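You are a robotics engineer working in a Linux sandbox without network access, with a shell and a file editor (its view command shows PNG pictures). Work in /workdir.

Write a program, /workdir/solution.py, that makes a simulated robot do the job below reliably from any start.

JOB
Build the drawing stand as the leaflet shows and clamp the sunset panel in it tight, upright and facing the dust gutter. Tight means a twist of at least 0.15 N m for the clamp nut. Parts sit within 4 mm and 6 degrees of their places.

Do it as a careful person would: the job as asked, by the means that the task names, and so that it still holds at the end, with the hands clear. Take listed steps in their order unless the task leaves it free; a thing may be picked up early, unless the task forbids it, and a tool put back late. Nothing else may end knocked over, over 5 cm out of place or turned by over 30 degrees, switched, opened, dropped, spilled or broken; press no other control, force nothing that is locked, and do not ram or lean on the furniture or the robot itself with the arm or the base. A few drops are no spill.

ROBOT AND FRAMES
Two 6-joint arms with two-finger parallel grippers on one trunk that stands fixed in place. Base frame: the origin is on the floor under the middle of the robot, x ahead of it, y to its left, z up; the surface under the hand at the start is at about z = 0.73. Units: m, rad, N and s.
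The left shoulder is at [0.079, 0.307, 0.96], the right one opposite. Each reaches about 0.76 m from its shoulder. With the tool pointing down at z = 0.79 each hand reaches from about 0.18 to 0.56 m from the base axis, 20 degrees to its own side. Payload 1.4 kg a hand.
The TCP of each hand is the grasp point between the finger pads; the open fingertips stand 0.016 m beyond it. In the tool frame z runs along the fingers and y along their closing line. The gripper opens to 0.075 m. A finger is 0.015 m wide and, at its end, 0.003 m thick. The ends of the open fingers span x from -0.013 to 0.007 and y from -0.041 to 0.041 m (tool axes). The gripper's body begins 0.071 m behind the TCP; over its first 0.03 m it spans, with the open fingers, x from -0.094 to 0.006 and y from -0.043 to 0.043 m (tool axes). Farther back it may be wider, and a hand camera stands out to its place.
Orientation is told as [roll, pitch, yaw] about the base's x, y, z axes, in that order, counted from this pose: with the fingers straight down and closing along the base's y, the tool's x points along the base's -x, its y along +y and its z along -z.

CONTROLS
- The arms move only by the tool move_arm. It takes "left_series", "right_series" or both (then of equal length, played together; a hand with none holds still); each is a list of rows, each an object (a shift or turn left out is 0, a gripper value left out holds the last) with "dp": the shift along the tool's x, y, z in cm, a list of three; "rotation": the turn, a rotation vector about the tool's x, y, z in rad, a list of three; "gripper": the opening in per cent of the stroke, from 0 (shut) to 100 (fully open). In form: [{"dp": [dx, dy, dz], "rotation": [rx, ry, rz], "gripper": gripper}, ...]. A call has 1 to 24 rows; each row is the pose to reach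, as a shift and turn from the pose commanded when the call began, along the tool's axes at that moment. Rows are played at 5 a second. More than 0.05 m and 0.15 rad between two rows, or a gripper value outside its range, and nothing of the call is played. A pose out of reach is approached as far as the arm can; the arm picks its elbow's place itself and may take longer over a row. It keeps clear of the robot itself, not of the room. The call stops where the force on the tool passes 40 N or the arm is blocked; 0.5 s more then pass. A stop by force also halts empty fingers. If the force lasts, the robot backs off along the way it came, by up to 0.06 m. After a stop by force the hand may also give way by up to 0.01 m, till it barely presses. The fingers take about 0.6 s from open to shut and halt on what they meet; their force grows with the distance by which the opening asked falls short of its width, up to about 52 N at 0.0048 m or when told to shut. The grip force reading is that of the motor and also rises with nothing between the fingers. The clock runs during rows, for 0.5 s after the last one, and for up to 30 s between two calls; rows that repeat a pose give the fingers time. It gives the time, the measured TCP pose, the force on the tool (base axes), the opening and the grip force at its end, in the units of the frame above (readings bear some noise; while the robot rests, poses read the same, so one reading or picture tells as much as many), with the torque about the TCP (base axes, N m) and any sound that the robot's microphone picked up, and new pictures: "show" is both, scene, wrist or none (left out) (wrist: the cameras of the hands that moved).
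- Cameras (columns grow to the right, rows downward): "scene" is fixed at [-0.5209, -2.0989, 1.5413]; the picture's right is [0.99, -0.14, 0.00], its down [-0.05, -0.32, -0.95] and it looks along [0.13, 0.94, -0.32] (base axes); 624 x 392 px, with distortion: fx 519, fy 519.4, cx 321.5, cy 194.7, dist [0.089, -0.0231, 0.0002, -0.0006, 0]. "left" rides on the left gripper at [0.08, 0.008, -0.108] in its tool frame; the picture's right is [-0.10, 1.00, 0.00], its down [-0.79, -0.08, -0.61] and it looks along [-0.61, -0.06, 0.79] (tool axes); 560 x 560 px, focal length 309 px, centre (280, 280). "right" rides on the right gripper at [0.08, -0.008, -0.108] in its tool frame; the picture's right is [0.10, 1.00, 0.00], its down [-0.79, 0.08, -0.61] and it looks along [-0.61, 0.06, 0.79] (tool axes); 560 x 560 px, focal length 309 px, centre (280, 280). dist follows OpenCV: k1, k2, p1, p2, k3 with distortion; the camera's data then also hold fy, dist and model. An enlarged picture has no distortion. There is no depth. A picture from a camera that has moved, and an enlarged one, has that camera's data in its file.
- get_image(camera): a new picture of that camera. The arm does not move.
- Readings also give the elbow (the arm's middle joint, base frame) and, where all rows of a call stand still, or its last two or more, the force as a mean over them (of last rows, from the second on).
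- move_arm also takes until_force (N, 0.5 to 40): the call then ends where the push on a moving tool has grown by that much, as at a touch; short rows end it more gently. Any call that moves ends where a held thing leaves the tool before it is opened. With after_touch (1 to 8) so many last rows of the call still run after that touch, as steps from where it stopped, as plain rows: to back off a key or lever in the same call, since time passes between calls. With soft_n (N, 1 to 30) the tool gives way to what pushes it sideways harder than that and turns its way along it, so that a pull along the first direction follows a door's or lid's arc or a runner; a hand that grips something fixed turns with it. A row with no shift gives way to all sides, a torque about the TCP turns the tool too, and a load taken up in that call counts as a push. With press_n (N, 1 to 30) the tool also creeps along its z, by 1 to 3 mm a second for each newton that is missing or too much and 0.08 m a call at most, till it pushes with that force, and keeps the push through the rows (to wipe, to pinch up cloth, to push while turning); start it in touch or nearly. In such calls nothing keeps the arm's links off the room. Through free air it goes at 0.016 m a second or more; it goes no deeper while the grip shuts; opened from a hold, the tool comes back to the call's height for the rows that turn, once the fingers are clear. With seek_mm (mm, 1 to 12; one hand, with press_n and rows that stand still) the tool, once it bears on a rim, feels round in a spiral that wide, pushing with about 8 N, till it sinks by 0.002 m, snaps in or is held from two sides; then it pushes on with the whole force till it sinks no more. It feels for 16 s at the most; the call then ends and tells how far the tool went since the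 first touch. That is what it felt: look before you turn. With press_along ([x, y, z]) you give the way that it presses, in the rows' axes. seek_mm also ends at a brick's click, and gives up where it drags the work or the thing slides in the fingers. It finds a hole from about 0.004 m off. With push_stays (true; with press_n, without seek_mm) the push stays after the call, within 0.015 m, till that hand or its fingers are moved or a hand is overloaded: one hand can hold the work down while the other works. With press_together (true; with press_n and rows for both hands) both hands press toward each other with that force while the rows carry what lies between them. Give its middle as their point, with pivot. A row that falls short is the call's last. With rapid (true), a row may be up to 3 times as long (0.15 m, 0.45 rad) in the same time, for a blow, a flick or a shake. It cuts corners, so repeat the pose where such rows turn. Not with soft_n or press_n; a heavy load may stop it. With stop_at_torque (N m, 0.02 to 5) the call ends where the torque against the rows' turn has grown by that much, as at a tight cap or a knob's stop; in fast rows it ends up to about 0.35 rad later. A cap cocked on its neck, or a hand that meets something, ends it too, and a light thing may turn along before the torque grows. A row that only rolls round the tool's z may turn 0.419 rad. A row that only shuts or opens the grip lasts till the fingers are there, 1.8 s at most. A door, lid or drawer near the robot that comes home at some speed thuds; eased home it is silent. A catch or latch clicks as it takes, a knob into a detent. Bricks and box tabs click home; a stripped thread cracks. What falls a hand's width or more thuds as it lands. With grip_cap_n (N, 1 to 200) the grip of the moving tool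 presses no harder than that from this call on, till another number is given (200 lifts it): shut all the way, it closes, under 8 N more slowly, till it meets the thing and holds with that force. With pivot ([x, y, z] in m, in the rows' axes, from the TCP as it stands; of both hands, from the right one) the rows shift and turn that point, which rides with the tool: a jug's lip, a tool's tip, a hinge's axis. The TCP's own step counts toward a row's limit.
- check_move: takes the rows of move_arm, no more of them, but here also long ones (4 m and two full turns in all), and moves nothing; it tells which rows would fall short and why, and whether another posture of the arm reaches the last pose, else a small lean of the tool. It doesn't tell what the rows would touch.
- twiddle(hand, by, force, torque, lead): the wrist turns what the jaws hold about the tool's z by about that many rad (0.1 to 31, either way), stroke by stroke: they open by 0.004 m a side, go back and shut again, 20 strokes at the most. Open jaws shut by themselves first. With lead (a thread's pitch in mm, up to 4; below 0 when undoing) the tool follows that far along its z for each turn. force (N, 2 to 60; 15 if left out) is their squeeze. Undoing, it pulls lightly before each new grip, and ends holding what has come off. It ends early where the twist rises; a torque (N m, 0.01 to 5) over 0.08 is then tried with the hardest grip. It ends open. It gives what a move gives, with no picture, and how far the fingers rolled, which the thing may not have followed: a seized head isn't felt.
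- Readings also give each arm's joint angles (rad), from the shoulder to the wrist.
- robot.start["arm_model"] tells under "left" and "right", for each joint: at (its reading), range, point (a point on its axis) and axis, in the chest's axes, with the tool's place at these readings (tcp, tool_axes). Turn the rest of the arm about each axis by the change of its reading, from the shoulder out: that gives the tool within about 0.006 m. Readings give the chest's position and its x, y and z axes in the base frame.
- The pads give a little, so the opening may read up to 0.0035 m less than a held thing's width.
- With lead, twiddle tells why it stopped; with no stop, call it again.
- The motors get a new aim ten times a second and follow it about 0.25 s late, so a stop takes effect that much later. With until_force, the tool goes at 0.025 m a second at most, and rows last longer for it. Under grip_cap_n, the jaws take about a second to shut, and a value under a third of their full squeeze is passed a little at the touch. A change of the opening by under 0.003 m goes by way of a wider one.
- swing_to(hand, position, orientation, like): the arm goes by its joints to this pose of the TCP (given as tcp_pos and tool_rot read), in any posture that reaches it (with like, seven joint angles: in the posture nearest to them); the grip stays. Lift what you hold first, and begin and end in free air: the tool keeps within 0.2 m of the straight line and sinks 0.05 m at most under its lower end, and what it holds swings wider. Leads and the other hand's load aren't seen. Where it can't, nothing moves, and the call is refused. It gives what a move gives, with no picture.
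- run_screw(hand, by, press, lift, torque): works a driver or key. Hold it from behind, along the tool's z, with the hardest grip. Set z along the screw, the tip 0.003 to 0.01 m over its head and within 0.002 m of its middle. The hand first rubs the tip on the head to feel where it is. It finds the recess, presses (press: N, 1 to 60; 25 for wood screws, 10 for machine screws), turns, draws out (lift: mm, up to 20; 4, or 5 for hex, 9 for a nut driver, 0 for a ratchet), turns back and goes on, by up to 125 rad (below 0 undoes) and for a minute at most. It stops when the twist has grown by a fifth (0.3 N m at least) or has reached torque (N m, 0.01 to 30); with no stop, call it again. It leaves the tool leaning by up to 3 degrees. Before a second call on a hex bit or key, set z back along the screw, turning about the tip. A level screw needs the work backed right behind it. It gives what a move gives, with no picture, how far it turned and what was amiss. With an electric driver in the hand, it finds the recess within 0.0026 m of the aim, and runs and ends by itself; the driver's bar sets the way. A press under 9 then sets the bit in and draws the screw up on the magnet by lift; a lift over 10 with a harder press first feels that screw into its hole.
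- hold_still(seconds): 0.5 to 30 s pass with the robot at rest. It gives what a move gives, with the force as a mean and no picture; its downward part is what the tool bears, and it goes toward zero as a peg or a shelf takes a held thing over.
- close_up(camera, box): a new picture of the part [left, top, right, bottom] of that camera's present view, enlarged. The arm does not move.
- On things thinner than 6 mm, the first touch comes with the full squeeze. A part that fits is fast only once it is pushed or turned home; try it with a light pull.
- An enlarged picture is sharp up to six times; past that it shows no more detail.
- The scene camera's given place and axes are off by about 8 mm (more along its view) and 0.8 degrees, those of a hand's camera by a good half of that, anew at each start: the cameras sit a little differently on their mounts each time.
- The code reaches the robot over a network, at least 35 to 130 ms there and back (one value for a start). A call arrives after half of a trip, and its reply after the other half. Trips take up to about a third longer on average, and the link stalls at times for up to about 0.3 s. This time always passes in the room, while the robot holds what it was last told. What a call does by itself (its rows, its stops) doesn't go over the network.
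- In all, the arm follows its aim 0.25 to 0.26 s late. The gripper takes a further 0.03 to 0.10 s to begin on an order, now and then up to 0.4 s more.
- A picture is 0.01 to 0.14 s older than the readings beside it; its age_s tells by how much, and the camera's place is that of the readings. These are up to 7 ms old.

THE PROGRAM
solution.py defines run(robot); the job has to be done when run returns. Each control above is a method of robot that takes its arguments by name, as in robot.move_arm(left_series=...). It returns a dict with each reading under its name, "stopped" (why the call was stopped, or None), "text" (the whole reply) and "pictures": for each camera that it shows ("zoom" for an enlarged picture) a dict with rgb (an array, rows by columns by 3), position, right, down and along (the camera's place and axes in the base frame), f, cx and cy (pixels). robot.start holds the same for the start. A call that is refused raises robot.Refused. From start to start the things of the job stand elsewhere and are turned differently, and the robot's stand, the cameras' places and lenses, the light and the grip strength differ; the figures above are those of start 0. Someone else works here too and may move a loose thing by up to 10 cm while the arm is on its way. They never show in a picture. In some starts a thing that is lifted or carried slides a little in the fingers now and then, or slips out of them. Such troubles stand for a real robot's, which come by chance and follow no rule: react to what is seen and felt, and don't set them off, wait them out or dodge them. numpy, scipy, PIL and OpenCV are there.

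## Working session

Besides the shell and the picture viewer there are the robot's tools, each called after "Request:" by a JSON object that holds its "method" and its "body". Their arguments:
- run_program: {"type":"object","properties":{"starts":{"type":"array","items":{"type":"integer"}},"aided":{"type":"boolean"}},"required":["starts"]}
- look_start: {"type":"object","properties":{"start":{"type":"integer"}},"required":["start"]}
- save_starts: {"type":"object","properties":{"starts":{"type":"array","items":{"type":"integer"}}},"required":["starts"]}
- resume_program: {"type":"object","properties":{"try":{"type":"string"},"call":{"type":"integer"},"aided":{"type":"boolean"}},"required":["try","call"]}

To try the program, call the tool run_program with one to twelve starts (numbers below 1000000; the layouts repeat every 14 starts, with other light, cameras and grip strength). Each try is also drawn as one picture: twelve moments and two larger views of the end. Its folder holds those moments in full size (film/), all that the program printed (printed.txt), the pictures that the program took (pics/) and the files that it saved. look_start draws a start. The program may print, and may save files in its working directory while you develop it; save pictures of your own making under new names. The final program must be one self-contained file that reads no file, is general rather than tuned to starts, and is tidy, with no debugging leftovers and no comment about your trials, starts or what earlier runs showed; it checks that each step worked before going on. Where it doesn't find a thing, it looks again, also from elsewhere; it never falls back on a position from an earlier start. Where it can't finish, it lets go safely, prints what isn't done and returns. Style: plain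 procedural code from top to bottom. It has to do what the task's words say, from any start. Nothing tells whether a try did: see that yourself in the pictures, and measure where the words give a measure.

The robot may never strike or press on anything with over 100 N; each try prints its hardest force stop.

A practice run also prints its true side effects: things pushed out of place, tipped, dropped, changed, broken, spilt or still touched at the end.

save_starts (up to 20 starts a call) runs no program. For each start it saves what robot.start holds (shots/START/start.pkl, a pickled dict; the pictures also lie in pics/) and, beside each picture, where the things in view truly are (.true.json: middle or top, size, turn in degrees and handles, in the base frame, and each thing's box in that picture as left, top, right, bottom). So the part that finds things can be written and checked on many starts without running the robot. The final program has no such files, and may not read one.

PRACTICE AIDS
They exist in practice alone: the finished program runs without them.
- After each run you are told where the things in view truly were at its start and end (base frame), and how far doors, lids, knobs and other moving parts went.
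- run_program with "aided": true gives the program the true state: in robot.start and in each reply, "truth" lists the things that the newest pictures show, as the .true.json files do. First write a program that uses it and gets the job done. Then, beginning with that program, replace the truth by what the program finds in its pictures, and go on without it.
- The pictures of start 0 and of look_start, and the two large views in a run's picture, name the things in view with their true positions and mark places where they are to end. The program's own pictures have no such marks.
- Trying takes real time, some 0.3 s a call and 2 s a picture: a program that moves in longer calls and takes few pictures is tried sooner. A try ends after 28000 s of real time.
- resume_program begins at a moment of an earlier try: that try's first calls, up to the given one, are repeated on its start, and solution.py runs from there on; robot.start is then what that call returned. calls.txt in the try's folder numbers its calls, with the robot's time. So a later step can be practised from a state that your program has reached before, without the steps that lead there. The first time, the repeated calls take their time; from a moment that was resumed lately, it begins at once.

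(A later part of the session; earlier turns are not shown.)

```bash
cd /workdir; cat src/p5_motion.py; cat src/q2_job.py; cat src/q1_nut.py
```

```text
# ---------------------------------------------------------------- keeping clear

PLATFORM = np.array([[[-0.2, 0.185], [-0.42, 0.42], [0.83, 0.89]]])
TABLE = np.array([[[-1, 2], [-2, 2], [0, TABLE_Z]]])
# In the drawing board's frame: the leaflet that stands on it, and the other kit with its leaflet beside it.
NEIGHBOURS = np.array([[-340, 100, 278 + 24 * k, 480, 0, 80 + 66 * k] for k in range(4)]
                      + [[-1200, -425, 20, 400, 0, 55], [-1200, -590, 0, 400, 0, 170], [-1200, -430, 260, 480, 0, 280]]
                      ).reshape(-1, 3, 2) * MM
# Balls (x, y, z, radius) that cover the links, by link.
ARM_BALLS = {1: np.array([[0, 0, z, 45] for z in (70, 140, 210, 264)]) * MM,
             2: np.array([[x, 0, min(x, 60), 40] for x in (50, 100, 150, 200, 245)]) * MM,
             3: np.array([[37, 0, 30, 36], [74, 0, 0, 36], [74, 0, 60, 40]]) * MM,
             6: np.array([[-44, 0, z, 33] for z in (-100, -130, -160, -185)]
                         + [[x, y, -76, 17] for x in (-79, -56, -32, -9) for y in (-30, -10, 10, 30)]
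                         + [[x, 0, -119, 15] for x in (0, 30, 60)] + [[87, y, -119, 19] for y in (-8, 8)]) * MM}
FINGER_BALLS = np.array([[x, thick / 2, min(z, 14.5), thick / 2] for z, back, thick in zip(FINGER_Z, FINGER_BACK, FINGER_THICK)
                         for x in np.linspace(back + thick / 2, 7 - thick / 2, 3)]) * MM
ARMS_GAP = 0.015


def finger_balls(width):
    finger = FINGER_BALLS + [0, width / 2, 0, 0]
    return np.r_[finger, finger * [1, -1, 1, 1]]


def thing_balls(thing):
    """Points all through a thing, as balls without size."""
    axes = [np.linspace(low, high, int((high - low) / 0.03) + 2) for low, high in thing.shape.bounds]
    return np.array(list(itertools.product(*axes, [0.0])))


def moved_balls(T, balls):
    middles = apply(T, balls[:, :3])
    return np.concatenate([middles, np.broadcast_to(balls[:, 3:], middles.shape[:-1] + (1,))], -1)


def arm_balls(hand, angles, width, load=None):
    frames = chain(hand.root, angles)
    parts = [moved_balls(frames[link], balls) for link, balls in ARM_BALLS.items()]
    parts.append(moved_balls(frames[6], finger_balls(width)))
    if load:
        parts.append(moved_balls(frames[6] @ load.pose, thing_balls(load)))
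    return np.concatenate(parts, -2)


def box_distance(points, boxes):
    """How far each point is from the nearest box; below zero inside it."""
    columns = np.ascontiguousarray(points.reshape(-1, points.shape[-1]).T)
    beyond = abs(columns - boxes.mean(2, keepdims=True)) - np.diff(boxes) / 2
    return (np.sqrt((beyond.clip(0) ** 2).sum(1)) + beyond.max(1).clip(max=0)).min(0).reshape(points.shape[:-1])


def gap_to(balls, solids):
    """The least distance of each set of balls from solids (poses with boxes); beyond 5 cm it is only a bound."""
    least = np.ones(balls.shape[:-2])
    for T, boxes in solids:
        points = np.tensordot(balls[..., :3] - T[:3, 3], T[:3, :3], 1)
        gap = box_distance(points, np.c_[boxes[:, :, 0].min(0), boxes[:, :, 1].max(0)][None]) - balls[..., 3]
        near = gap < 0.05
        if len(boxes) > 1 and near.any():
            gap[near] = box_distance(points[near], boxes) - balls[..., 3][near]
        least = np.minimum(least, gap.min(-1))
    return least


def gap_between(balls, others):
    a, b = balls[..., :3], np.swapaxes(others[..., :3], -1, -2)
    squares = (a * a).sum(-1, keepdims=True) + (b * b).sum(-2, keepdims=True) - 2 * a @ b
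    return ((np.sqrt(abs(squares)) - others[..., None, :, 3]).min(-1) - balls[..., 3]).min(-1)


def held_by(w, hand):
    return next((thing for thing in known(w) if thing.carrier is hand), None)


def solids(w, without=()):
    """All that stands still, but for the things with these names."""
    found = [(np.eye(4), PLATFORM), (np.eye(4), TABLE)]
    found += [(place_of(t), t.shape.boxes) for t in known(w) if not is_hand(t.carrier) and t.name not in without]
    if w.things["board"].pose is not None:
        found.append((place_of(w.things["board"]), NEIGHBOURS))
    return found


def clearance(w, hand, joints):
    """How far the arm, with what it holds, keeps from everything at each row of joint readings."""
    other = other_hand(w, hand)
    balls = arm_balls(hand, true_angles(hand, joints), hand.width, held_by(w, hand))
    others = arm_balls(other, true_angles(other, other.joints), other.width, held_by(w, other))
    return np.minimum(gap_to(balls, solids(w)), gap_between(balls, others) - ARMS_GAP)


JOINT_LEVER = np.array([0.45, 0.45, 0.4, 0.25, 0.2, 0.13])


def apart(postures, others):
    """About how far the arm moves from each of some postures to each of the others."""
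    return norm((postures[..., None, :] - others) * JOINT_LEVER, axis=-1)


def in_view(a, b, is_free):
    """Whether the joints can turn evenly from one posture to another."""
    way = np.linspace(a, b, int(norm((a - b) * JOINT_LEVER) / 0.012) + 4)
    return is_free(way[2::5]).all() and is_free(way).all()


def shortest_route(nodes, tolls, is_free):
    """The cheapest free route from the first of these postures to the second, or None."""
    cost, passed = apart(nodes, nodes) + 0.05 + tolls[:, None] + tolls, set()
    for _ in range(120):
        before = dijkstra(cost, indices=1, return_predecessors=True)[1]
        if before[0] < 0:
            break
        route = [0]
        while route[-1] != 1:
            route.append(before[route[-1]])
        for i, j in zip(route, route[1:]):
            if (i, j) not in passed and not in_view(nodes[i], nodes[j], is_free):
                cost[[i, j]] *= 1.02
                cost[:, [i, j]] *= 1.02
                cost[i, j] = cost[j, i] = 0
                break
            passed.add((i, j))
        else:
            return nodes[route]
    return None


def grown_route(w, hand, nodes, is_free):
    """The same through narrow places: a tree of free steps grows from each end until the two see each other."""
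    trees = [[nodes[:1]], [nodes[1:2]]]
    for tree, other in itertools.islice(itertools.cycle((trees, trees[::-1])), 60):
        tips, targets = (np.array([branch[-1] for branch in branches]) for branches in (tree, other))
        steps = w.random.normal([0, 0, 0.03, 0, 0, 0], np.repeat([0.05, 0.15], 3), (16, 6)) * (w.random.random((16, 6)) < 0.5)
        nearby, room = joints_for(hand, displaced(true_chain(hand, w.random.choice(tips, 16))[6], steps))
        aims = np.r_[nearby[room > 0], w.random.choice(nodes, 5), w.random.choice(targets, 2)]
        nearest, distance = apart(aims, tips).argmin(1), apart(aims, tips).min(1, keepdims=True)
        ways = tips[nearest] + np.linspace(0, (aims - tips[nearest]) * 0.12 / distance.clip(0.12), 11)
        for k, count in enumerate(is_free(ways[1:]).cumprod(0).sum(0)):
            if count > 2:
                tree.append(np.r_[tree[nearest[k]], [ways[count, k]]])
                rest = other[apart(ways[count, k], targets).argmin()][::-1]
                if in_view(ways[count, k], rest[0], is_free):
                    return np.r_[tree[-1], rest][::1 if tree is trees[0] else -1]
    return None


def straightened(route, is_free):
    """A route without the postures that it can do without."""
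    kept = [0]
    while kept[-1] < len(route) - 1:
        later = range(len(route) - 1, kept[-1] + 1, -1)
        kept.append(next((k for k in later if in_view(route[kept[-1]], route[k], is_free)), kept[-1] + 1))
    return route[kept]


def free_route(w, hand, goal, gap):
    """Postures, from the present one to the goal, between which the joints can turn evenly without a touch; or None.

    The arm keeps the given gap near both ends, or what little it has there, and a wide one on the way.
    """
    ends = np.array([hand.joints, goal])
    end_gaps = clearance(w, hand, ends) - 0.002

    def is_free(postures):
        from_ends = apart(postures, ends)
        needed = np.minimum(end_gaps + 0.05 * from_ends, gap + 0.1 * (from_ends - 0.15).clip(0))
        return clearance(w, hand, postures) > needed.min(-1).clip(max=0.015)

    tools = true_chain(hand, ends)[6]
    raised = [shift(z=up) @ T @ shift(z=-back) for T in tools for up in (0, 0.04, 0.09, 0.15, 0.21) for back in (0, 0.06, 0.12)]
    direct = true_chain(hand, np.linspace(*ends, 200))[6]
    aside = displaced(direct, w.random.normal([0, 0, 0.08, 0, 0, 0], np.repeat([0.08, 0.2], 3), (200, 6)))
    spare, room = joints_for(hand, np.r_[raised, aside])
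    spare = spare[room > 0.02]
    nodes = np.r_[ends, spare[is_free(spare)]]
    too_high = (true_chain(hand, nodes)[6][:, 2, 3] - tools[:, 2, 3].max()).clip(0) * bool(held_by(w, hand))
    route = shortest_route(nodes, 1.5 * too_high, is_free)
    if route is None:
        route = grown_route(w, hand, nodes, is_free)
    return None if route is None else straightened(route, is_free)


# ---------------------------------------------------------------- moving

STROKE = 0.075
STIFFNESS = np.array([300, 300, 250, 14, 14, 11])
SHAKE = np.outer([1, -0.85, 0.7, -0.55, 0.4, -0.2, 0], [3, 5, -6, 14, -14, 12]) * 1e-3


def take_reading(w, reading):
    w.reading = reading
    for hand in w.hands:
        note_joints(w, hand, solve_chain(hand.shoulder, read_pose(reading, hand.name))[0])
        hand.width = reading[hand.name + "_grip_width"]


def check_holds(w):
    """Shut a grip that has gone slack again, and see whether the fingers still hold their thing."""
    for hand in w.hands:
        thing = held_by(w, hand)
        if thing and w.reading[hand.name + "_gripper_force"] < 20:
            take_reading(w, w.robot.move_arm(**{hand.name + "_series": [{"gripper": 0}] * 4}))
        if thing and hand.width < 0.0015:
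            fall = corners(thing)[:, 2].min() - TABLE_Z
            assume(w, thing, None, shift(z=-fall) @ place_of(thing), NUDGED)
            thing.trust = -FULL_TRUST
            raise Failed(f"the {thing.name} slipped out of the fingers")


def aimed_joints(hand):
    return solve_chain(hand.shoulder, hand.aim)[0]


def aimed_pose(hand):
    """Where the tool would truly be if nothing held it back."""
    return true_chain(hand, aimed_joints(hand))[6]


def play(w, moves, opening=None, **options):
    """Play rows of joint readings, given as (hand, rows) pairs of equal length. Tells why it stopped, or None."""
    for first in range(0, len(moves[0][1]), 24):
        series, aims = {}, {}
        for hand, rows in moves:
            aims[hand.name] = chain(hand.shoulder, np.array(rows[first:first + 24]))[6]
            grip = {} if opening is None else {"gripper": float(np.clip(100 * opening / STROKE, 0, 100))}
            series[hand.name + "_series"] = [{"dp": (100 * x[:3]).tolist(), "rotation": x[3:].tolist(), **grip}
                                             for x in untwist(inv(hand.aim) @ aims[hand.name])]
        take_reading(w, w.robot.move_arm(**series, **options))
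        for hand, _ in moves:
            hand.aim = read_pose(w.reading, hand.name) if w.reading["stopped"] else aims[hand.name][-1]
        if w.reading["stopped"]:
            break
    check_holds(w)
    return w.reading["stopped"]


def evenly(hand, postures, pace):
    """Rows through these postures, starting at the present aim, with the tool moving `pace` metres a row at most."""
    rows = [aimed_joints(hand)]
    for goal in postures:
        fine = chain(hand.shoulder, np.linspace(rows[-1], goal, 9))[6]
        steps = untwist(inv(fine[:-1]) @ fine[1:])
        longest = 8 * max(norm(steps[:, :3], axis=1).max(), norm(steps[:, 3:], axis=1).max() / 3)
        rows += list(np.linspace(rows[-1], goal, int(longest / pace) + 2)[1:])
    return rows[1:]


def go_through(w, hand, postures, pace, exactly=False, opening=None):
    """Move through free air. To end exactly, a dying shake frees the joints from their friction."""
    rows = evenly(hand, postures, pace)
    stopped = play(w, [(hand, rows + list(rows[-1] + SHAKE if exactly else []))], opening)
    off = untwist(inv(hand.aim) @ read_pose(w.reading, hand.name))
    if exactly or norm(off[:3]) > 0.004 or norm(off[3:]) > 0.025:
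        hand.aim = hand.aim @ twist(off * (0.6 if norm(off[:3]) < 0.002 else 1))
    if stopped or norm(off[:3]) > 0.02 or norm(off[3:]) > 0.1:
        raise Failed(f"the {hand.name} arm did not get there ({stopped or 'it fell short'})")


def travel(w, hand, joints, opening=None):
    """Go to a posture by a way that touches nothing."""
    if norm((joints - hand.joints) * JOINT_LEVER) > 0.003:
        for gap in (0.015, 0.01, 0.005, 0.003):
            route = free_route(w, hand, joints, gap)
            if route is not None:
                break
        else:
            raise Failed(f"the {hand.name} arm has no free way")
        go_through(w, hand, np.repeat(route[1:], 2, 0)[:-1], (gap + 0.005) * (1.5 if held_by(w, hand) else 2.15))
    if opening is not None and abs(opening - hand.width) > 0.002:
        set_grip(w, hand, opening)


def postures_for(hand, poses):
    joints, room = joints_for(hand, np.array(poses))
    if room.min() < -0.02:
        raise Failed(f"a pose is out of the {hand.name} arm's reach")
    return joints


def straight(A, B):
    step = untwist(inv(A) @ B)
    return between(A, B, int(max(norm(step[:3]) / 0.02, norm(step[3:]) / 0.1)) + 1)


def glide(w, hand, T, pace=0.02, exactly=False, opening=None):
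    """Take the tool straight to the pose T."""
    go_through(w, hand, postures_for(hand, straight(tool_pose(hand), T)), pace, exactly, opening)


def settle(w, hand, T, points, tolerance):
    """Correct the tool by its readings until these points (tool frame) are where they would be with it at T."""
    for _ in range(10):
        miss = (apply(tool_pose(hand), points) - apply(T, points)) * [1, 1, 0.6]
        if norm(miss, axis=1).max() < tolerance:
            break
        glide(w, hand, T, 0.008, True)
        tolerance *= 1.08


def press_through(w, hand, rows, **options):
    """Play rows whether or not something holds the tool back. A tremor keeps the joints free."""
    tremor = 0.6 * SHAKE[0] * (-1) ** np.arange(len(rows))[:, None]
    tremor[-1] = 0
    return play(w, [(hand, rows + tremor)], **options)


def bearing(hand, poses, point, forces):
    """Rows that hold the tool at these poses while a point of it (tool frame) bears on something with these forces."""
    rows = postures_for(hand, poses)
    frames = true_chain(hand, rows)
    at = frames[6][:, :3, :3] @ point + frames[6][:, :3, 3]
    torques = [(F[:, :3, axis] * np.cross(at - F[:, :3, 3], forces)).sum(1) for F, axis in zip(frames, JOINT_AXES)]
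    return rows + np.transpose(torques) / STIFFNESS


def set_grip(w, hand, opening, **options):
    play(w, [(hand, [aimed_joints(hand)])], opening, **options)


def park(w, hand):
    travel(w, hand, np.array([0.35 * hand.side, -0.35, 0.2, 1.25, 0, 0]), None if held_by(w, hand) else STROKE)


# ---------------------------------------------------------------- the job

MOST_TROUBLES = 8


def loose_parts(w):
    """The parts that are not in their seats, in the leaflet's order."""
    parts = [w.things[name] for name in JOINTS]
    return [part for part in parts if part.carrier is not parent_of(w, part)]


def next_move(w):
    """Do the next thing that the job needs."""
    loose = loose_parts(w)
    if any(thing.carrier is None and thing.trust <= 0 for thing in w.things.values()):
        survey(w)
    elif len(loose) == len(JOINTS) and not on_site(w):
        place_base(w)
    elif loose:
        add_part(w, loose[0])
    else:
        tighten(w)


def empty_hands(w):
    for hand in w.hands:
        if held_by(w, hand):
            put_aside(w, held_by(w, hand))
        elif hand.width < 0.003:
            set_grip(w, hand, 0.01)


def attempt(step, w, *arguments):
    """Do a step and tell whether it went well."""
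    try:
        step(w, *arguments)
    except (Failed, w.robot.Refused, np.linalg.LinAlgError) as trouble:
        print("Trouble:", trouble)
        return False
    return True


def run(robot):
    w, troubles = new_world(robot), 0
    while w.nut_twist < TIGHT and troubles < MOST_TROUBLES:
        if not attempt(next_move, w):
            troubles += 1
            if not is_hand(w.things["panel"].carrier):
                attempt(empty_hands, w)
            attempt(survey, w)
    attempt(empty_hands, w)
    for hand in w.hands:
        attempt(park, w, hand)
    if w.nut_twist >= TIGHT:
        print(f"The stand is built and the panel is clamped; the nut took {w.nut_twist:.2f} N m.")
    else:
        print("Not done:", *(f"the {part.name} is not in its place;" for part in loose_parts(w)), "the nut is not tight.")# ---------------------------------------------------------------- tightening the nut

NUT_HOME = shift(z=0.032)
THREAD_LEAD = 0.001 / (2 * PI)
ROLL = 1.6
TIGHT = 0.33


def nut_height(w):
    return (w.things["nut"].pose - NUT_HOME)[2, 3]


def nut_grips(hand, foot, rolls):
    """Tool poses that pinch the nut from above and follow it down its thread as they roll."""
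    outward = math.atan2(*(foot - hand.shoulder[:3, 3])[1::-1])
    return frame(foot) @ shift(z=0.0195 - THREAD_LEAD * (ROLL - rolls)) @ turn(Z, outward + rolls) @ DOWN @ shift(-0.001)


def twist_felt(w, hand):
    """The twist on the nut by the lesser of two signs: how far the wrist's roll lags its aim, and the torque reading."""
    lag = (aimed_joints(hand) - hand.joints)[5]
    return min(9.7 * (lag - 0.006), w.reading[hand.name + "_moment"][2] + 0.05)


def turn_nut(w, hand, foot):
    """Turn the pinched nut through one stroke, in shorter steps as it comes home. Gives the twist at the end."""
    roll, felt, near = ROLL, 0.0, nut_height(w) < 0.0016
    while roll > -ROLL and felt < TIGHT:
        step = min(0.12 if felt > 0.14 else 0.32 if near else 0.8, roll + ROLL + 0.001)
        rolls = np.linspace(roll, roll - step, 7)[1:]
        stopped = play(w, [(hand, bearing(hand, nut_grips(hand, foot, rolls), np.zeros(3), np.array([0, 0, -1])))])
        roll, felt = roll - step, twist_felt(w, hand)
        if stopped:
            break
    say('stroke', '%.2f %.2f h %.1f' % (roll, felt, nut_height(w) * 1e3))
    if felt > 0.14:
        ease = (aimed_joints(hand) - hand.joints)[5] + 0.06 * felt
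        play(w, [(hand, aimed_joints(hand) - np.outer([0.5, 1], ease * np.eye(6)[5]))])
    return felt


def tighten(w):
    """Screw the nut down, stroke by stroke, until it is home and takes about twice the twist that the job asks."""
    nut, rail, rolls = w.things["nut"], w.things["rail"], np.linspace(-ROLL, ROLL, 9)
    hand = max(w.hands, key=lambda hand: reach(hand, nut_grips(hand, place_of(nut)[:3, 3], rolls))[2].min())
    park(w, other_hand(w, hand))
    travel(w, hand, postures_for(hand, shift(z=0.018) @ nut_grips(hand, place_of(nut)[:3, 3], rolls[-1])), 0.04)
    for _ in range(24):
        add_doubt(w, nut, [0.0001, 0.0001, 0.0005, 0.001, 0.001, 0.001])
        add_doubt(w, w.things["base"], 0.3 * np.array(NUDGED))
        look(w, hand, nut, w.things["clamp"])
        if nut.trust < 0:
            raise Failed("the nut is not on its stud")
        foot = place_of(nut)[:3, 3]
        glide(w, hand, nut_grips(hand, foot, rolls[-1]), 0.008, True)
        set_grip(w, hand, 0)
        gripped = abs(hand.width - 0.0255) < 0.003
        felt = turn_nut(w, hand, foot) if gripped else 0.0
        set_grip(w, hand, 0.04)
        if felt >= TIGHT or not gripped:
            break
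        nut.pose = shift(z=-np.clip(nut_height(w), 0, 2 * ROLL * THREAD_LEAD)) @ nut.pose
        back = postures_for(hand, nut_grips(hand, foot, rolls))
        go_through(w, hand, back[back[:, 5] < hand.joints[5]], 0.045)
    glide(w, hand, shift(z=0.018) @ tool_pose(hand), 0.01)
    if felt < TIGHT or nut_height(w) > 0.0025:
        raise Failed("the nut does not come home tight")
    w.nut_twist = felt
```

```bash
cd /workdir; cat src/p6_look.py; cat src/p3_filter.py; cat dev/harness.py; cat dev/e1.py; cat dev/e2.py; cat dev/ed.py
```

```text
# ---------------------------------------------------------------- looking

def take_view(w, hand, zoom_on=None):
    """A new picture, enlarged round the given points of the room if they fill only a small part of it."""
    picture = None
    if zoom_on is not None:
        lens = w.robot.start["pictures"][hand.name]
        size, seen = len(lens["rgb"]), apply(inv(camera_pose(hand)), zoom_on)
        uv = lens["f"] * seen[:, :2] / np.maximum(seen[:, 2:], 0.01) + [lens["cx"], lens["cy"]]
        side = int(max(np.ptp(uv, axis=0).max() + 50, 160))
        if side < 0.8 * size:
            left, top = np.clip((uv.min(0) + uv.max(0) - side) / 2, 0, size - side).astype(int).tolist()
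            picture = w.robot.close_up(camera=hand.name, box=[left, top, left + side, top + side])["pictures"]["zoom"]
    picture = picture or w.robot.get_image(camera=hand.name)["pictures"][hand.name]
    note_joints(w, hand, solve_chain(hand.shoulder, picture_pose(picture) @ inv(hand.given_mount))[0])
    return new_view(w, hand, picture)


def loosen(w, thing, scale=1.0):
    """Allow for the thing having slid in the fingers, or having been pushed where it stands."""
    if is_hand(thing.carrier):
        add_doubt(w, thing, scale * np.array([0.006, 0.0015, 0.006, 0.03, 0.15, 0.03]), tool_pose(thing.carrier))
    else:
        add_doubt(w, thing, scale * np.array([0.01, 0.01, 0.002, 0.02, 0.02, 0.08]))


def witness(thing, fit, par=0.42):
    """How much one fit speaks for the thing being there, or against it."""
    return (fit.merit - par) * min(2 * fit.count / len(thing.shape.edges), 1)


def follow_things(w, view, wanted=()):
    """Fit all known things in a view, the surest first. Gives the fits, with `good` set on those learnt from.

    A wanted thing that does not fit well is searched for farther from where it should be.
    """
    def sureness(thing):
        points = visible_edges(view, thing.shape, as_seen(w, view.hand, thing)[0], [])[0]
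        return len(points) / (1e-6 + w.cov.diagonal()[thing.at:thing.at + 6] @ [1, 1, 1, 0.01, 0.01, 0.01]) ** 0.25

    fits = {}
    for thing in sorted(known(w), key=sureness, reverse=True):
        fit = fit_thing(w, view, thing)
        if fit and fit.count >= 25:
            if thing.name in wanted and (fit.share < 0.65 or fit.support < 0.4 or fit.surprise > 25):
                cov = w.cov.copy()
                loosen(w, thing)
                wider = fit_thing(w, view, thing)
                if wider and wider.share > 0.55 and wider.merit > fit.merit + 0.03:
                    fit = wider
                else:
                    w.cov = cov
            fits[thing.name] = fit
            thing.trust = np.clip(thing.trust + witness(thing, fit, 0.22 if thing.kind == "gutter" else 0.36), -FULL_TRUST, FULL_TRUST)
            fit.good = fit.share > 0.55 and fit.support > 0.25 and fit.surprise < (35 if thing.name in wanted else 18)
            if fit.good:
                learn(w, fit.G, fit.change, fit.information)
    return fits


def look(w, hand, thing, *also, zoom_on=None):
    """Take a picture and learn from it, above all about these things. Tells whether it showed the first."""
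    fits = follow_things(w, take_view(w, hand, zoom_on), [wanted.name for wanted in (thing, *also)])
    return thing.name in fits and fits[thing.name].good


def corners(thing, T=None):
    return apply(place_of(thing) if T is None else T, np.array(list(itertools.product(*thing.shape.bounds))))


def middle(thing):
    return corners(thing).mean(0)


def doubt_left(w, hand, joints, spot, things):
    """How unsure the things' places near a spot would still be after a picture from this posture."""
    lens, present = w.robot.start["pictures"][hand.name], hand.joints
    view = SimpleNamespace(f=lens["f"], centre=np.array([lens["cx"], lens["cy"]]), size=len(lens["rgb"]))
    hand.joints, variance = joints, 0
    for thing in things:
        T, information = inv(camera_pose(hand)) @ place_of(thing), np.diag(np.repeat([0.003, 0.01], 3) ** -2.0)
        points, along = visible_edges(view, thing.shape, T, sight_blockers(w, hand, thing))
        if len(points) >= 35:
            J = edge_jacobian(view, T, points, edge_normals(view, T, points, along)[1])
            J = np.sqrt(edge_weights(J, along))[:, None] * J @ adjoint(inv(place_of(thing)) @ frame(spot))
            information += J.T @ J
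        variance += inv(information).diagonal()[:3].sum()
    hand.joints = present
    return math.sqrt(variance)


def go_to_see(w, hand, spot, things):
    """Bring a camera to where it sees the things near a spot well. Tells whether there was such a place."""
    side, rise, roll, distance, dip = w.random.uniform([-PI, 0.1, -1.3, 0.16, 0.1], [PI, 1.45, 1.3, 0.34, 0.5], (6000, 5)).T
    cameras = frame(spot) @ turn(Z, side) @ turn(X, PI / 2 + rise) @ turn(Z, roll) @ shift(z=-distance)
    tools = cameras @ turn(X, -dip) @ inv(hand.mount)
    joints = joints_for(hand, tools[reach(hand, tools)[2] > 0.08][:600])[0]
    joints = joints[clearance(w, hand, joints) > 0.03][:50]
    for posture in sorted(joints, key=lambda posture: doubt_left(w, hand, posture, spot, things))[:3]:
        try:
            travel(w, hand, posture)
            return True
        except Failed:
            continue
    return False


def look_from_afar(w, hand, thing):
    """Go and look at a thing with a free hand, and withdraw again. Tells whether it was there."""
    seen = go_to_see(w, hand, middle(thing), [thing]) and look(w, hand, thing)
    park(w, hand)
    return seen


# ---------------------------------------------------------------- what is known, and how surely
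# A hand has 24 states: the place of its root, its joints' zeros, their play, and its camera's mount.
# A thing has 6: its pose, in the frame of what carries it (a hand, another thing, or None for the room).
# The trust in a thing's pose falls below zero when pictures that should show it there do not.

ROOT_DOUBT = [0.002, 0.002, 0.002, 0.005, 0.007, 0.002]
ZERO_DOUBT = [0.012, 0.012, 0.012, 0.055, 0.035, 0.04]
PLAY_DOUBT = np.array([0.0026, 0.0016, 0.0016, 0.003, 0.003, 0.003])
PLAY_RENEWAL = np.array([1.5, 0.2, 0.1, 0.05, 0.05, 0.05])
MOUNT_DOUBT = [0.005, 0.005, 0.005, 0.006, 0.006, 0.006]
FULL_TRUST = 0.5
ROOT_OFFSET = shift(z=0.005) @ turn(Y, -0.006)


def read_pose(reading, name):
    return frame(reading[name + "_tcp_pos"], Rotation.from_euler("xyz", reading[name + "_tool_rot"]).as_matrix()) @ DOWN


def picture_pose(picture):
    axes = np.c_[picture["right"], picture["down"], picture["along"]]
    return frame(picture["position"], Rotation.from_matrix(axes).as_matrix())


def new_world(robot):
    start, hands, things = robot.start, [], {}
    for name, side in (("left", 1), ("right", -1)):
        shoulder, tool = shift(0.06, 0.3 * side, 0.96), read_pose(start, name)
        mount = inv(tool) @ picture_pose(start["pictures"][name])
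        hands.append(SimpleNamespace(
            name=name, side=side, at=24 * len(hands), shoulder=shoulder, root=shoulder @ ROOT_OFFSET,
            zero=np.zeros(6), play=np.zeros(6), given_mount=mount, mount=mount, aim=tool, sees_fingers=False,
            joints=solve_chain(shoulder, tool)[0], width=start[name + "_grip_width"]))
    for name, form in SHAPES.items():
        things[name] = SimpleNamespace(name=name, kind=name.split()[0], shape=form, at=48 + 6 * len(things),
                                       pose=None, carrier=None, trust=0.0, grips_tried=[], seat=None)
    doubt = np.r_[np.tile(np.r_[ROOT_DOUBT, ZERO_DOUBT, PLAY_DOUBT, MOUNT_DOUBT], 2), np.ones(6 * len(things))]
    return SimpleNamespace(robot=robot, reading=start, hands=hands, things=things, cov=np.diag(doubt ** 2),
                           random=np.random.default_rng(0), nut_twist=0.0)


def known(w):
    return [thing for thing in w.things.values() if is_known(thing)]


def is_known(item):
    return item is None or is_hand(item) or (item.pose is not None and is_known(item.carrier))


def other_hand(w, hand):
    return w.hands[hand is w.hands[0]]


def is_hand(carrier):
    return hasattr(carrier, "joints")


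def place_of(item):
    """The pose in the room of a thing, of a hand's tool, or of the room itself (None)."""
    if item is None:
        return np.eye(4)
    return tool_pose(item) if is_hand(item) else place_of(item.carrier) @ item.pose


def sensitivity(w, item):
    """How the states move a thing or a tool, as twists in the room's frame."""
    if item is None:
        return np.zeros((6, len(w.cov)))
    if is_hand(item):
        J = sensitivity(w, None)
        axes = np.array([adjoint(F)[:, 3 + axis] for F, axis in zip(true_chain(item), JOINT_AXES)]).T
        J[:, item.at:item.at + 18] = np.c_[adjoint(item.root), axes @ zero_effects(chain(np.eye(4), item.joints)), axes]
    else:
        J = sensitivity(w, item.carrier)
        J[:, item.at:item.at + 6] = adjoint(place_of(item))
    return J


def as_seen(w, hand, item):
    """The pose of a thing or tool in a hand's camera, and how the states move it there, in its own axes."""
    T, camera = place_of(item), camera_pose(hand)
    J = sensitivity(w, item) - sensitivity(w, hand)
    J[:, hand.at + 18:hand.at + 24] -= adjoint(camera)
    return inv(camera) @ T, adjoint(inv(T)) @ J


def learn(w, G, change, information):
    """Kalman step: a measurement with this information has changed the estimate of G times the states."""
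    gain = w.cov @ G.T
    spread = G @ gain
    step = gain @ np.linalg.solve(spread, change)
    w.cov = w.cov - gain @ np.linalg.solve(np.eye(len(G)) + information @ spread, information) @ gain.T
    w.cov = (w.cov + w.cov.T) / 2
    for hand in w.hands:
        root, zero, play, mount = step[hand.at:hand.at + 24].reshape(4, 6)
        hand.root, hand.mount = hand.root @ twist(root), hand.mount @ twist(mount)
        hand.zero, hand.play = hand.zero + zero, hand.play + play
    for thing in known(w):
        thing.pose = thing.pose @ twist(step[thing.at:thing.at + 6])


def add_doubt(w, thing, doubt, about=None):
    """The thing may have moved by about this much, in the frame `about` (else the room's axes at its middle)."""
    T = place_of(thing)
    if about is None:
        about = frame(apply(T, thing.shape.bounds.mean(1)[None])[0])
    A = adjoint(inv(T) @ about) * doubt
    w.cov[thing.at:thing.at + 6, thing.at:thing.at + 6] += A @ A.T


def assume(w, thing, carrier, T, doubt, about=None):
    """Start afresh with a thing: it is at T in the room and moves with the carrier."""
    thing.carrier, thing.pose, thing.trust = carrier, inv(place_of(carrier)) @ T, FULL_TRUST
    w.cov[thing.at:thing.at + 6] = w.cov[:, thing.at:thing.at + 6] = 0
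    add_doubt(w, thing, doubt, about)


def note_joints(w, hand, joints):
    """Take in an arm's joint readings; a joint that has moved settles anew within its play."""
    moved = abs(joints - hand.joints).sum()
    keep = np.exp(-moved / 1.5 - PLAY_RENEWAL * min(moved / 0.02, 1))
    play = slice(hand.at + 12, hand.at + 18)
    w.cov[play] *= keep[:, None]
    w.cov[:, play] *= keep
    w.cov[play, play] += np.diag((1 - keep ** 2) * PLAY_DOUBT ** 2)
    hand.joints, hand.play = joints, hand.play * keep


def recall(w, postures):
    """Set the arms, in thought only, to these joint readings."""
    for hand, joints in zip(w.hands, postures):
        note_joints(w, hand, joints)


def snapshot(w):
    return w.cov.copy(), [(item, dict(vars(item))) for item in (*w.hands, *w.things.values())]


def roll_back(w, state):
    w.cov = state[0].copy()
    for item, values in state[1]:
        vars(item).update(values)



# ======== DEV HARNESS
import pickle,time,os,traceback,sys
from PIL import Image
cv2.setNumThreads(1)
np.set_printoptions(precision=1,suppress=True,linewidth=200)
DEV=SimpleNamespace(n=0,log=None,truth={},t0=time.time(),w=None)
def say(*a):
    if DEV.log is None: DEV.log=open('dev.txt','w')
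    print('%d'%DEV.n,*a,file=DEV.log,flush=True)
class Proxy:
    def __init__(s,robot): s.r=robot;s.start=robot.start;s.Refused=robot.Refused
    def __getattr__(s,name):
        def call(**k):
            DEV.n+=1
            r=getattr(s.r,name)(**k)
            for t in r.get('truth') or []: DEV.truth[t['name']]=t
            if name in('move_arm','twiddle','hold_still'):
                hs=[h for h in('left','right') if h+'_series' in k or k.get('hand')==h]
                extra=[l for l in r['text'].split('\n') if not l.startswith(('left_','right_','chest','time_s','left joints','right joints'))]
                say(' mv',*['%s%d p%s F%s M%s w%.1f g%.0f'%(h[0],len(k.get(h+'_series',[])),np.array(r[h+'_tcp_pos'])*1e3,np.array(r[h+'_force']),r[h+'_moment'],r[h+'_grip_width']*1e3,r[h+'_gripper_force']) for h in hs],{a:b for a,b in k.items() if 'series' not in a} or '',r['stopped'] or '',' | '.join(extra)[:300])
            return r
        return call
def overlay(w,view,z=2):
    im=cv2.resize(view.picture['rgb'],None,fx=z,fy=z,interpolation=cv2.INTER_CUBIC)
    for t in known(w):
        T=as_seen(w,view.hand,t)[0];P,A=visible_edges(view,t.shape,T,sight_blockers(w,view.hand,t))
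        for a in project(view,apply(T,P)): cv2.circle(im,tuple((((a+.5)*z-.5)*16).astype(int)),16,(0,0,255) if t.carrier is None else (0,255,0),-1,cv2.LINE_AA,4)
    return im
def dump(w):
    return pickle.dumps({k:v for k,v in vars(w).items() if k not in('robot','reading')})
_follow=follow_things
def follow_things(w,view,*a,**k):
    before=dump(w)
    fits=_follow(w,view,*a,**k)
    say('LOOK',view.hand.name[0],'f%.0f'%view.f,*['%s%s %d,%d/%.0f/%d'%('' if f.good else '!',n.replace(' ',''),100*f.share,100*f.support,f.surprise,f.count) for n,f in fits.items()])
    os.makedirs('ov',exist_ok=True)
    pickle.dump((before,dump(w),view.hand.name,{**{k:v for k,v in view.picture.items() if k!='rgb'},'sum':view.picture['rgb'][::40,::40].sum()}),open('ov/%03d.pkl'%DEV.n,'wb'))
    return fits
def checkpoint(w,tag):
    pickle.dump((dump(w),w.robot.start,DEV.n),open('ck_%s.pkl'%tag.replace(' ',''),'wb'));say('CHECKPOINT',tag,'real %.0fs'%(time.time()-DEV.t0))
def restore(robot,path):
    d,start,DEV.n=pickle.load(open(path,'rb'));w=SimpleNamespace(**pickle.loads(d));w.reading=robot.start;w.robot=Proxy(robot);w.robot.start=start
    for t in w.things.values(): t.shape=SHAPES[t.name]
    return w
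def off(w,t): return untwist(inv(place_of(parent_of(w,t))@seat_of(w,t))@place_of(t))*1e3
def start_no(): return int(__import__('re').search(r'start(\d+)',os.getcwd()).group(1))
_print=print
def print(*a,**k):
    if 'file' not in k:
        say('PRINT',*a)
        if sys.exc_info()[0]: say('   at',' > '.join(f.name for f in traceback.extract_tb(sys.exc_info()[2])))
    _print(*a,**k)
_next=next_move
def next_move(w):
    checkpoint(w,'%d'%DEV.n);say('STEP',[p.name for p in loose_parts(w)][:1],*['%s %.1f'%(t.name,t.trust) for t in w.things.values() if t.trust<.3]);return _next(w)
_find=find
def find(w,t,v,least):
    r=_find(w,t,v,least);say('FIND',t.name,'least %.2f'%least,r and '%.2f'%r,is_known(t) and (place_of(t)[:3,3]*1e3,round(math.degrees(heading(place_of(t))))));return r
_take=take
def take(w,t,m):
    g=GRIPS[t.kind];say('TAKE',t.name,m.hand.name,untwist(g.tools[m.grip]@DOWN)*1e3,'skew %.2f'%norm(untwist(inv(place_of(t)@g.tools[m.grip])@m.tool)[3:]),'cost %.1f'%m.cost,m.final or m.goal[:3,3]*1e3)
    _take(w,t,m);say('in hand',untwist(t.pose@g.tools[m.grip])*1e3)
_carry=carry_base
def carry_base(w,c):
    say('CARRY',c.way[0,:3,3]*1e3,c.way[-1,:3,3]*1e3,'cost %.1f'%c.cost);_carry(w,c);say('carried',untwist(inv(c.way[-1])@w.things['base'].pose)*1e3)
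_route=free_route
def free_route(w,hand,goal,gap):
    t0=time.time();r=_route(w,hand,goal,gap)
    if r is None or len(r)>3 or held_by(w,hand): say(' route',gap,r is not None and (true_chain(hand,r)[6][:,2,3]*1e3).astype(int),'%.1fs'%(time.time()-t0))
    return r
def resume_from(robot,path):
    global new_world
    w=restore(robot,path);new_world=lambda r:w
    return w
real_run=run
def run(robot):
    try: experiment(robot)
    except Exception: say(traceback.format_exc());_print(traceback.format_exc()[-600:])
    say('END real %.0fs cpu %.0f'%(time.time()-DEV.t0,time.process_time()))
def experiment(robot): real_run(Proxy(robot))
_put=put_into_seat
def put_into_seat(w,thing,seat):
    for k in range(2 if thing.kind=='gutter' else 0):
        _put(w,thing,seat);relax(w,thing.carrier)
        press_through(w,thing.carrier,postures_for(thing.carrier,shift(z=np.linspace(0,.014,8))@tool_pose(thing.carrier)))
    _put(w,thing,seat)
def experiment(robot):
    import cProfile
    p=cProfile.Profile();p.runcall(real_run,Proxy(robot));p.dump_stats('prof')
def sub(path,*pairs):
    path='/workdir/'+(path if '/' in path else __import__('glob').glob('src/'+path+'*',root_dir='/workdir')[0]);s=open(path).read()
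    for a,b in zip(pairs[::2],pairs[1::2]):
        assert s.count(a)==1,(s.count(a),a);s=s.replace(a,b)
    open(path,'w').write(s)
def fn(path,name,new):
    import re
    path='/workdir/'+(path if '/' in path else __import__('glob').glob('src/'+path+'*',root_dir='/workdir')[0]);s=open(path).read()
    m=re.search(r'^def %s\(.*?(?=\n\n\n|\Z)'%name,s,re.S|re.M);assert m,name
    open(path,'w').write(s[:m.start()]+new.strip('\n')+s[m.end()+(0 if new.strip() else 3):])
```

```bash
cd /workdir; cat src/p1_frames.py src/p2_models.py
```

```text
"""Build the drawing stand and clamp the sunset panel in it.

The hand cameras find the parts by their outlines and follow them by their edges. One Kalman filter holds the
places of all parts and the errors of both arms, so each picture also calibrates the arm that took it.
Poses are 4 x 4 matrices, small motions are twists (shift, then rotation vector), lengths are metres.
"""
import itertools
import math
from types import SimpleNamespace

import cv2
import numpy as np
from scipy.sparse.csgraph import dijkstra
from scipy.spatial.transform import Rotation

PI = math.pi
MM = 1e-3
TABLE_Z = 0.73
BOARD_Z = 0.739
X, Y, Z = 0, 1, 2
inv = np.linalg.inv
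norm = np.linalg.norm


class Failed(Exception):
    """A step did not work out."""


# ---------------------------------------------------------------- frames

def frame(position=(0, 0, 0), rotation=np.eye(3)):
    position = np.asarray(position, float)
    T = np.zeros(np.broadcast_shapes(position.shape[:-1], rotation.shape[:-2]) + (4, 4))
    T[..., :3, :3], T[..., :3, 3], T[..., 3, 3] = rotation, position, 1
    return T


def shift(x=0.0, y=0.0, z=0.0):
    return frame(np.stack(np.broadcast_arrays(x, y, z), -1))


def turn(axis, angle):
    T = np.tile(np.eye(4), np.shape(angle) + (1, 1))
    i, j = (axis + 1) % 3, (axis + 2) % 3
    T[..., i, i] = T[..., j, j] = np.cos(angle)
    T[..., j, i] = np.sin(angle)
    T[..., i, j] = -T[..., j, i]
    return T


def twist(x):
    x = np.array(x, float)
    return frame(x[..., :3], Rotation.from_rotvec(x[..., 3:]).as_matrix())


def untwist(T):
    return np.concatenate([T[..., :3, 3], Rotation.from_matrix(T[..., :3, :3]).as_rotvec()], -1)


def adjoint(T):
    """The matrix that takes a twist from the frame T to the frame in which T is given."""
    R = T[:3, :3]
    return np.block([[R, np.cross(T[:3, 3], R.T).T], [np.zeros((3, 3)), R]])


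def apply(T, points):
    return points @ np.swapaxes(T[..., :3, :3], -1, -2) + T[..., None, :3, 3]


def heading(T):
    return math.atan2(T[1, 0], T[0, 0])


def wrap(angle):
    return (angle + PI) % (2 * PI) - PI


def displaced(T, x):
    """A pose shifted, and turned about its own origin, by a twist in the room's axes."""
    return frame(T[..., :3, 3] + x[..., :3], (twist(x) @ T)[..., :3, :3])


def between(A, B, count):
    """Poses on the straight way from A (left out) to B."""
    return A @ twist(np.arange(1, count + 1)[:, None] / count * untwist(inv(A) @ B))


# ---------------------------------------------------------------- arms

DOWN = turn(Y, PI)
JOINT_AXES = (Z, Y, Y, Y, Z, X)
LINKS = (shift(), shift(0.02), shift(z=0.264), shift(0.245, 0, 0.06), shift(0.074), shift())
FLANGE = shift(0.1663, 0, -0.044) @ turn(Y, PI / 2)
JOINT_LOW = np.array([-2.0, -1.536, -1.536, -1.536, -1.536, -2.059])
JOINT_HIGH = np.array([2.0, 2.059, 1.483, 1.536, 1.536, 2.059])
LINK_MASSES = ((1, 1.4, (0, 0, 0.13)), (2, 1.0, (0.12, 0, 0.05)), (3, 0.47, (0.06, 0, 0)),
               (4, 0.4, (0.02, 0, 0)), (5, 0.6, (0.08, 0, -0.02)))
JOINT_GIVE = np.array([0, 0.8, 0.4, 5.5, 7, 0]) * 1e-3
JOINT_SLACK = np.array([0, 0.6, 0.6, 1.6, 1.7, 0]) * 1e-3


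def chain(root, angles):
    """Frames of the six links and, last, of the tool."""
    frames = [root]
    for j in range(6):
        frames.append(frames[-1] @ LINKS[j] @ turn(JOINT_AXES[j], angles[..., j]))
    return frames[1:] + [frames[-1] @ FLANGE]


def solve_chain(root, T):
    """Joint angles for tool poses, and how much farther the arm could stretch."""
    T = inv(root) @ T @ inv(FLANGE)
    x, y, z = T[..., 0, 3], T[..., 1, 3], T[..., 2, 3]
    swing = np.arctan2(y, x)
    M = turn(Z, -swing) @ T
    pitch = np.arctan2(-M[..., 2, 0], M[..., 0, 0])
    out, up = np.hypot(x, y) - 0.02 - 0.074 * np.cos(pitch), z + 0.074 * np.sin(pitch)
    span, upper, fore = np.hypot(out, up), 0.264, math.hypot(0.245, 0.06)
    bend = np.arccos(np.clip((span ** 2 - upper ** 2 - fore ** 2) / (2 * upper * fore), -1, 1))
    shoulder = np.arctan2(out, up) - np.arctan2(fore * np.sin(bend), upper + fore * np.cos(bend))
    elbow = bend - math.atan2(0.245, 0.06)
    angles = [swing, shoulder, elbow, pitch - shoulder - elbow, np.arcsin(np.clip(M[..., 1, 0], -1, 1)),
              np.arctan2(-M[..., 1, 2], M[..., 1, 1])]
    return np.stack(angles, -1), upper + fore - span


def joint_effects(frames):
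    """How each joint (column) shifts and turns the tool."""
    axes = np.stack([F[..., :3, axis] for F, axis in zip(frames, JOINT_AXES)], -1)
    levers = np.stack([(frames[6] - F)[..., :3, 3] for F in frames[:6]], -1)
    return np.concatenate([np.cross(axes, levers, axis=-2), axes], -2)


# The arms are trimmed so that, in one posture, errors of the joints' zeros turn the tool but do not shift it.
TRIM = -joint_effects(chain(np.eye(4), solve_chain(np.eye(4), shift(0.34, 0, 0.01) @ DOWN)[0]))[:3]


def zero_effects(frames):
    """How far the joints truly turn for an error of each joint's zero (column), with the trim."""
    J = joint_effects(frames)
    transposed = np.swapaxes(J, -1, -2)
    return np.eye(6) + np.linalg.solve(transposed @ J + 1e-4 * np.eye(6), transposed[..., :3]) @ TRIM


def sag(frames):
    """How far the arm's weight bends each joint beyond its reading."""
    torque = np.zeros(frames[6].shape[:-2] + (6,))
    for link, mass, middle in LINK_MASSES:
        at = frames[link][..., :3, :3] @ middle + frames[link][..., :3, 3]
        for j in range(link + 1):
            arm, axis = at - frames[j][..., :3, 3], frames[j][..., :3, JOINT_AXES[j]]
            torque[..., j] += 9.81 * mass * (axis[..., 1] * arm[..., 0] - axis[..., 0] * arm[..., 1])
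    return torque * JOINT_GIVE + np.tanh(torque / 0.05) * JOINT_SLACK


def true_angles(hand, joints):
    frames = chain(np.eye(4), joints)
    return joints + zero_effects(frames) @ hand.zero + hand.play + sag(frames)


def true_chain(hand, joints=None):
    """Where the links truly are at these joint readings."""
    return chain(hand.root, true_angles(hand, hand.joints if joints is None else joints))


def tool_pose(hand):
    return true_chain(hand)[6]


def camera_pose(hand):
    return tool_pose(hand) @ hand.mount


def reach(hand, T):
    """For tool poses: the true joint angles, roughly the readings that go with them, and the room left to the nearest limit."""
    angles, slack = solve_chain(hand.root, T)
    joints, read_slack = solve_chain(frame(TRIM @ hand.zero) @ hand.root, T)
    joints = joints - hand.zero
    rooms = [np.minimum(q - JOINT_LOW, JOINT_HIGH - q).min(-1) + beyond for q, beyond in ((joints, 0), (angles, 0.02))]
    return angles, joints, np.min([*rooms, 10 * slack - 0.01, 18 * read_slack - 8 * slack - 0.01], 0)


def joints_for(hand, T):
    """Joint readings at which the tool truly is at T, and the room left to the nearest limit."""
    angles, joints, room = reach(hand, T)
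    for _ in range(5):
        joints = joints + 0.75 * np.clip(angles - true_angles(hand, joints), -0.08, 0.08)
    return joints, room


# ---------------------------------------------------------------- shapes of the things (mm)
# An edge sample is a point, its edge's direction, for the outline of a round thing the signed radius, and a weight:
# the edges on which a thing stands blur into its shadow and count for little.

def line(a, b, count):
    a, b = np.array(a, float), np.array(b, float)
    t = np.arange(1, count + 1)[:, None] / (count + 1)
    return np.c_[a + t * (b - a), np.tile((b - a) / norm(b - a), (count, 1)), 0 * t, 0 * t + (0.15 if a[2] == b[2] == 0 else 1)]


def rectangle(x0, x1, y0, y1, z, nx, ny):
    return np.vstack([line((x0, y, z), (x1, y, z), nx) for y in (y0, y1)]
                     + [line((x, y0, z), (x, y1, z), ny) for x in (x0, x1)])


def cuboid(box, nx, ny, nz):
    return np.vstack([rectangle(*box[:4], z, nx, ny) for z in box[4:]]
                     + [line((x, y, box[4]), (x, y, box[5]), nz) for x in box[:2] for y in box[2:4]])


def circle(x, y, z, radius, count):
    a = np.arange(count) * 2 * PI / count
    return np.c_[x + radius * np.cos(a), y + radius * np.sin(a), z + 0 * a, -np.sin(a), np.cos(a), 0 * a, 0 * a, 1 + 0 * a]


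def rod(x, y, z0, z1, radius, count):
    return np.vstack([line((x, y, z0), (x, y, z1), count) + [0, 0, 0, 0, 0, 0, r, 0] for r in (-radius, radius)])


def carve(box, pockets):
    """Boxes that fill a box but for its pockets (x0, x1, y0, y1, floor)."""
    xs = sorted({*box[0:2], *(v for p in pockets for v in p[0:2])})
    ys = sorted({*box[2:4], *(v for p in pockets for v in p[2:4])})
    boxes = []
    for y0, y1 in zip(ys, ys[1:]):
        for x0, x1 in zip(xs, xs[1:]):
            top = min([box[5]] + [p[4] for p in pockets if p[0] <= x0 < p[1] and p[2] <= y0 < p[3]])
            if boxes and boxes[-1][1:] == [x0, y0, y1, box[4], top]:
                boxes[-1][1] = x1
            elif top > box[4]:
                boxes.append([x0, x1, y0, y1, box[4], top])
    return boxes


def shape(edges, boxes):
    boxes = np.array(boxes, float).reshape(-1, 3, 2) * MM
    return SimpleNamespace(edges=np.vstack(edges) * [MM, MM, MM, 1, 1, 1, MM, 1], boxes=boxes,
                           bounds=np.c_[boxes[:, :, 0].min(0), boxes[:, :, 1].max(0)])


def base_shape():
    body, recess = [-120, 120, -65, 65, 0, 30], [-101.2, 101.2, -53.2, -16.8, 25.5]
    mortises = [[x - 9.5, x + 9.5, 34.5, 45.5, 8] for x in (-70, 70)]
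    edges = [cuboid(body, 30, 18, 5), rectangle(*recess[:4], 30, 24, 6), rectangle(*recess, 12, 3)]
    edges += [rectangle(*m[:4], 30, 7, 5) for m in mortises] + [rod(x, 5, 30, 40, 3, 4) for x in (-80, 80)]
    return shape(edges, carve(body, mortises + [recess]) + [[x - 2, x + 2, 3, 7, 30, 44] for x in (-80, 80)])


def post_shape():
    body = [-12.85, 12.85, -8.9, 8.9, -75, 75]
    edges = [cuboid(body, 7, 5, 24)]
    for s in (-1, 1):
        edges += [line((x, y, 75 * s), (x, y, 93.5 * s), 5) for x in (-9, 9) for y in (-5, 5)]
        edges.append(rectangle(-7.5, 7.5, -3.5, 3.5, 95 * s, 5, 2))
    return shape(edges, [body, [-9, 9, -5, 5, -93.5, 93.5], [-7.5, 7.5, -3.5, 3.5, -95, 95]])


def ledge_shape():
    body, groove = [-100, 100, -18, 18, 0, 24], [-92.2, 92.2, 6.45, 13.55, 8.5]
    edges = [cuboid(body, 28, 8, 5), rectangle(*groove[:4], 24, 26, 2)]
    return shape(edges + [circle(x, -7, 24, 3.6, 12) for x in (-80, 80)], carve(body, [groove]))


def gutter_shape():
    body = [-99.7, 99.7, -16.7, 16.7, 0, 19]
    return shape([cuboid(body, 36, 8, 4)], [body])


def rail_shape():
    body, mortises = [-95, 95, -11, 11, 0, 22], [[x - 9.5, x + 9.5, -5.5, 5.5, 0] for x in (-70, 70)]
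    edges = [cuboid(body, 30, 6, 6), rod(0, 0, 22, 45, 3, 8)] + [rectangle(*m[:4], 22, 6, 4) for m in mortises]
    return shape(edges, carve(body, mortises) + [[-2, 2, -2, 2, 22, 47]])


def panel_shape():
    body = [-90, 90, -3, 3, 0, 163]
    return shape([cuboid(body, 30, 0, 30)], [body])


def clamp_shape():
    plate = [-25, 25, -26.5, 26.5, 12, 22]
    edges = [rectangle(*plate[:4], 22, 14, 14), rectangle(*plate[:4], 0, 14, 0), circle(0, 7.6, 22, 3.7, 14)]
    edges += [line((x, y, 0), (x, y, 22), 6) for x in plate[:2] for y in plate[2:4]]
    edges += [line((x, -10, 12), (x, 18, 12), 8) for x in plate[:2]]
    return shape(edges, [plate, [-25, 25, -26.5, -23.5, 0, 12], [-25, 25, 21.5, 26.5, 0, 12]])


def nut_shape():
    edges = [circle(0, 0, 14, 13.2, 24), circle(0, 0, 14, 4.2, 12), circle(0, 0, 4, 13.5, 24), circle(0, 0, 0, 9.2, 16),
             rod(0, 0, 4, 14, 13.7, 4)]
    corners = 12.8 * np.exp(1j * np.radians([15, 30, 45, 60, 75]))
    return shape(edges, [[-c.real, c.real, -c.imag, c.imag, 4, 14] for c in corners] + [[-8, 8, -4, 4, 0, 4], [-4, 4, -8, 8, 0, 4]])


def block_shape():
    body = [-70, 70, -35, 35, 0, 28]
    return shape([cuboid(body, 24, 12, 6)], carve(body, [[-70, 70, -3.5, 3.5, 8]]))


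def board_shape():
    """Only the near half of the drawing board is used; its frame lies in the middle of its front edge."""
    edges = [line((-370, 0, z), (370, 0, z), 80) for z in (0, 9)] + [line((x, 0, 9), (x, 260, 9), 30) for x in (-370, 370)]
    return shape(edges, [[-370, 370, 0, 490, 0, 9]])


FINGER_Z = np.array([16, 11, 5, -3, -11, -22, -35, -47, -60])
FINGER_BACK = np.interp(-FINGER_Z, [-16, -5, 37, 52], [-5, -15.5, -54, -94])
FINGER_THICK = np.interp(-FINGER_Z, [-16, -7, 0, 11, 47], [3, 4.4, 5.5, 7.5, 22])


def finger_edges(width):
    """The outline of both fingers as their camera sees it, in the tool's frame."""
    half, edges = width / 2 / MM, []
    for s in (-1, 1):
        edges += [line((5.3, s * (half + 4.4), 6.8), (5.5, s * (half + 7.45), -11.2), 8),
                  line((5.5, s * (half + 7.45), -11.2), (5.9, s * (half + 22.2), -47.2), 16),
                  line((6.7, s * (half + 0.5), 13.55), (6.7, s * (half + 2.5), 13.55), 4),
                  line((-15.45, s * half, 4.8), (-53.85, s * (half + 2.6), -37.2), 20)]
    return np.vstack(edges) * [MM, MM, MM, 1, 1, 1, MM, 1]


def gripper_boxes(width):
    half, boxes = width / 2 / MM, [[-94, 6, -60, 60, -88, -60]]
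    for k, s in itertools.product(range(1, len(FINGER_Z)), (-1, 1)):
        boxes.append([FINGER_BACK[k], 7, *sorted((s * half, s * (half + FINGER_THICK[k]))), FINGER_Z[k], FINGER_Z[k - 1]])
    return np.array(boxes).reshape(-1, 3, 2) * MM


SHAPES = {"base": base_shape(), "post 1": post_shape(), "post 2": post_shape(), "ledge": ledge_shape(),
          "gutter": gutter_shape(), "rail": rail_shape(), "panel": panel_shape(), "clamp": clamp_shape(),
          "nut": nut_shape(), "block": block_shape(), "board": board_shape()}
# The turns that leave a thing as it was, and how the things rest that do not lie on their underside.
SYMMETRIES = {kind: turn(Z, np.arange(count) * 2 * PI / count) for kind, count in
              dict(base=1, ledge=1, gutter=2, rail=2, panel=1, clamp=1, nut=24, block=2, board=1).items()}
SYMMETRIES["post"] = np.array([np.eye(4), turn(X, PI), turn(Y, PI), turn(Z, PI)])
RESTING = {"post": shift(z=0.009) @ turn(X, PI / 2), "panel": shift(z=0.008)}
```

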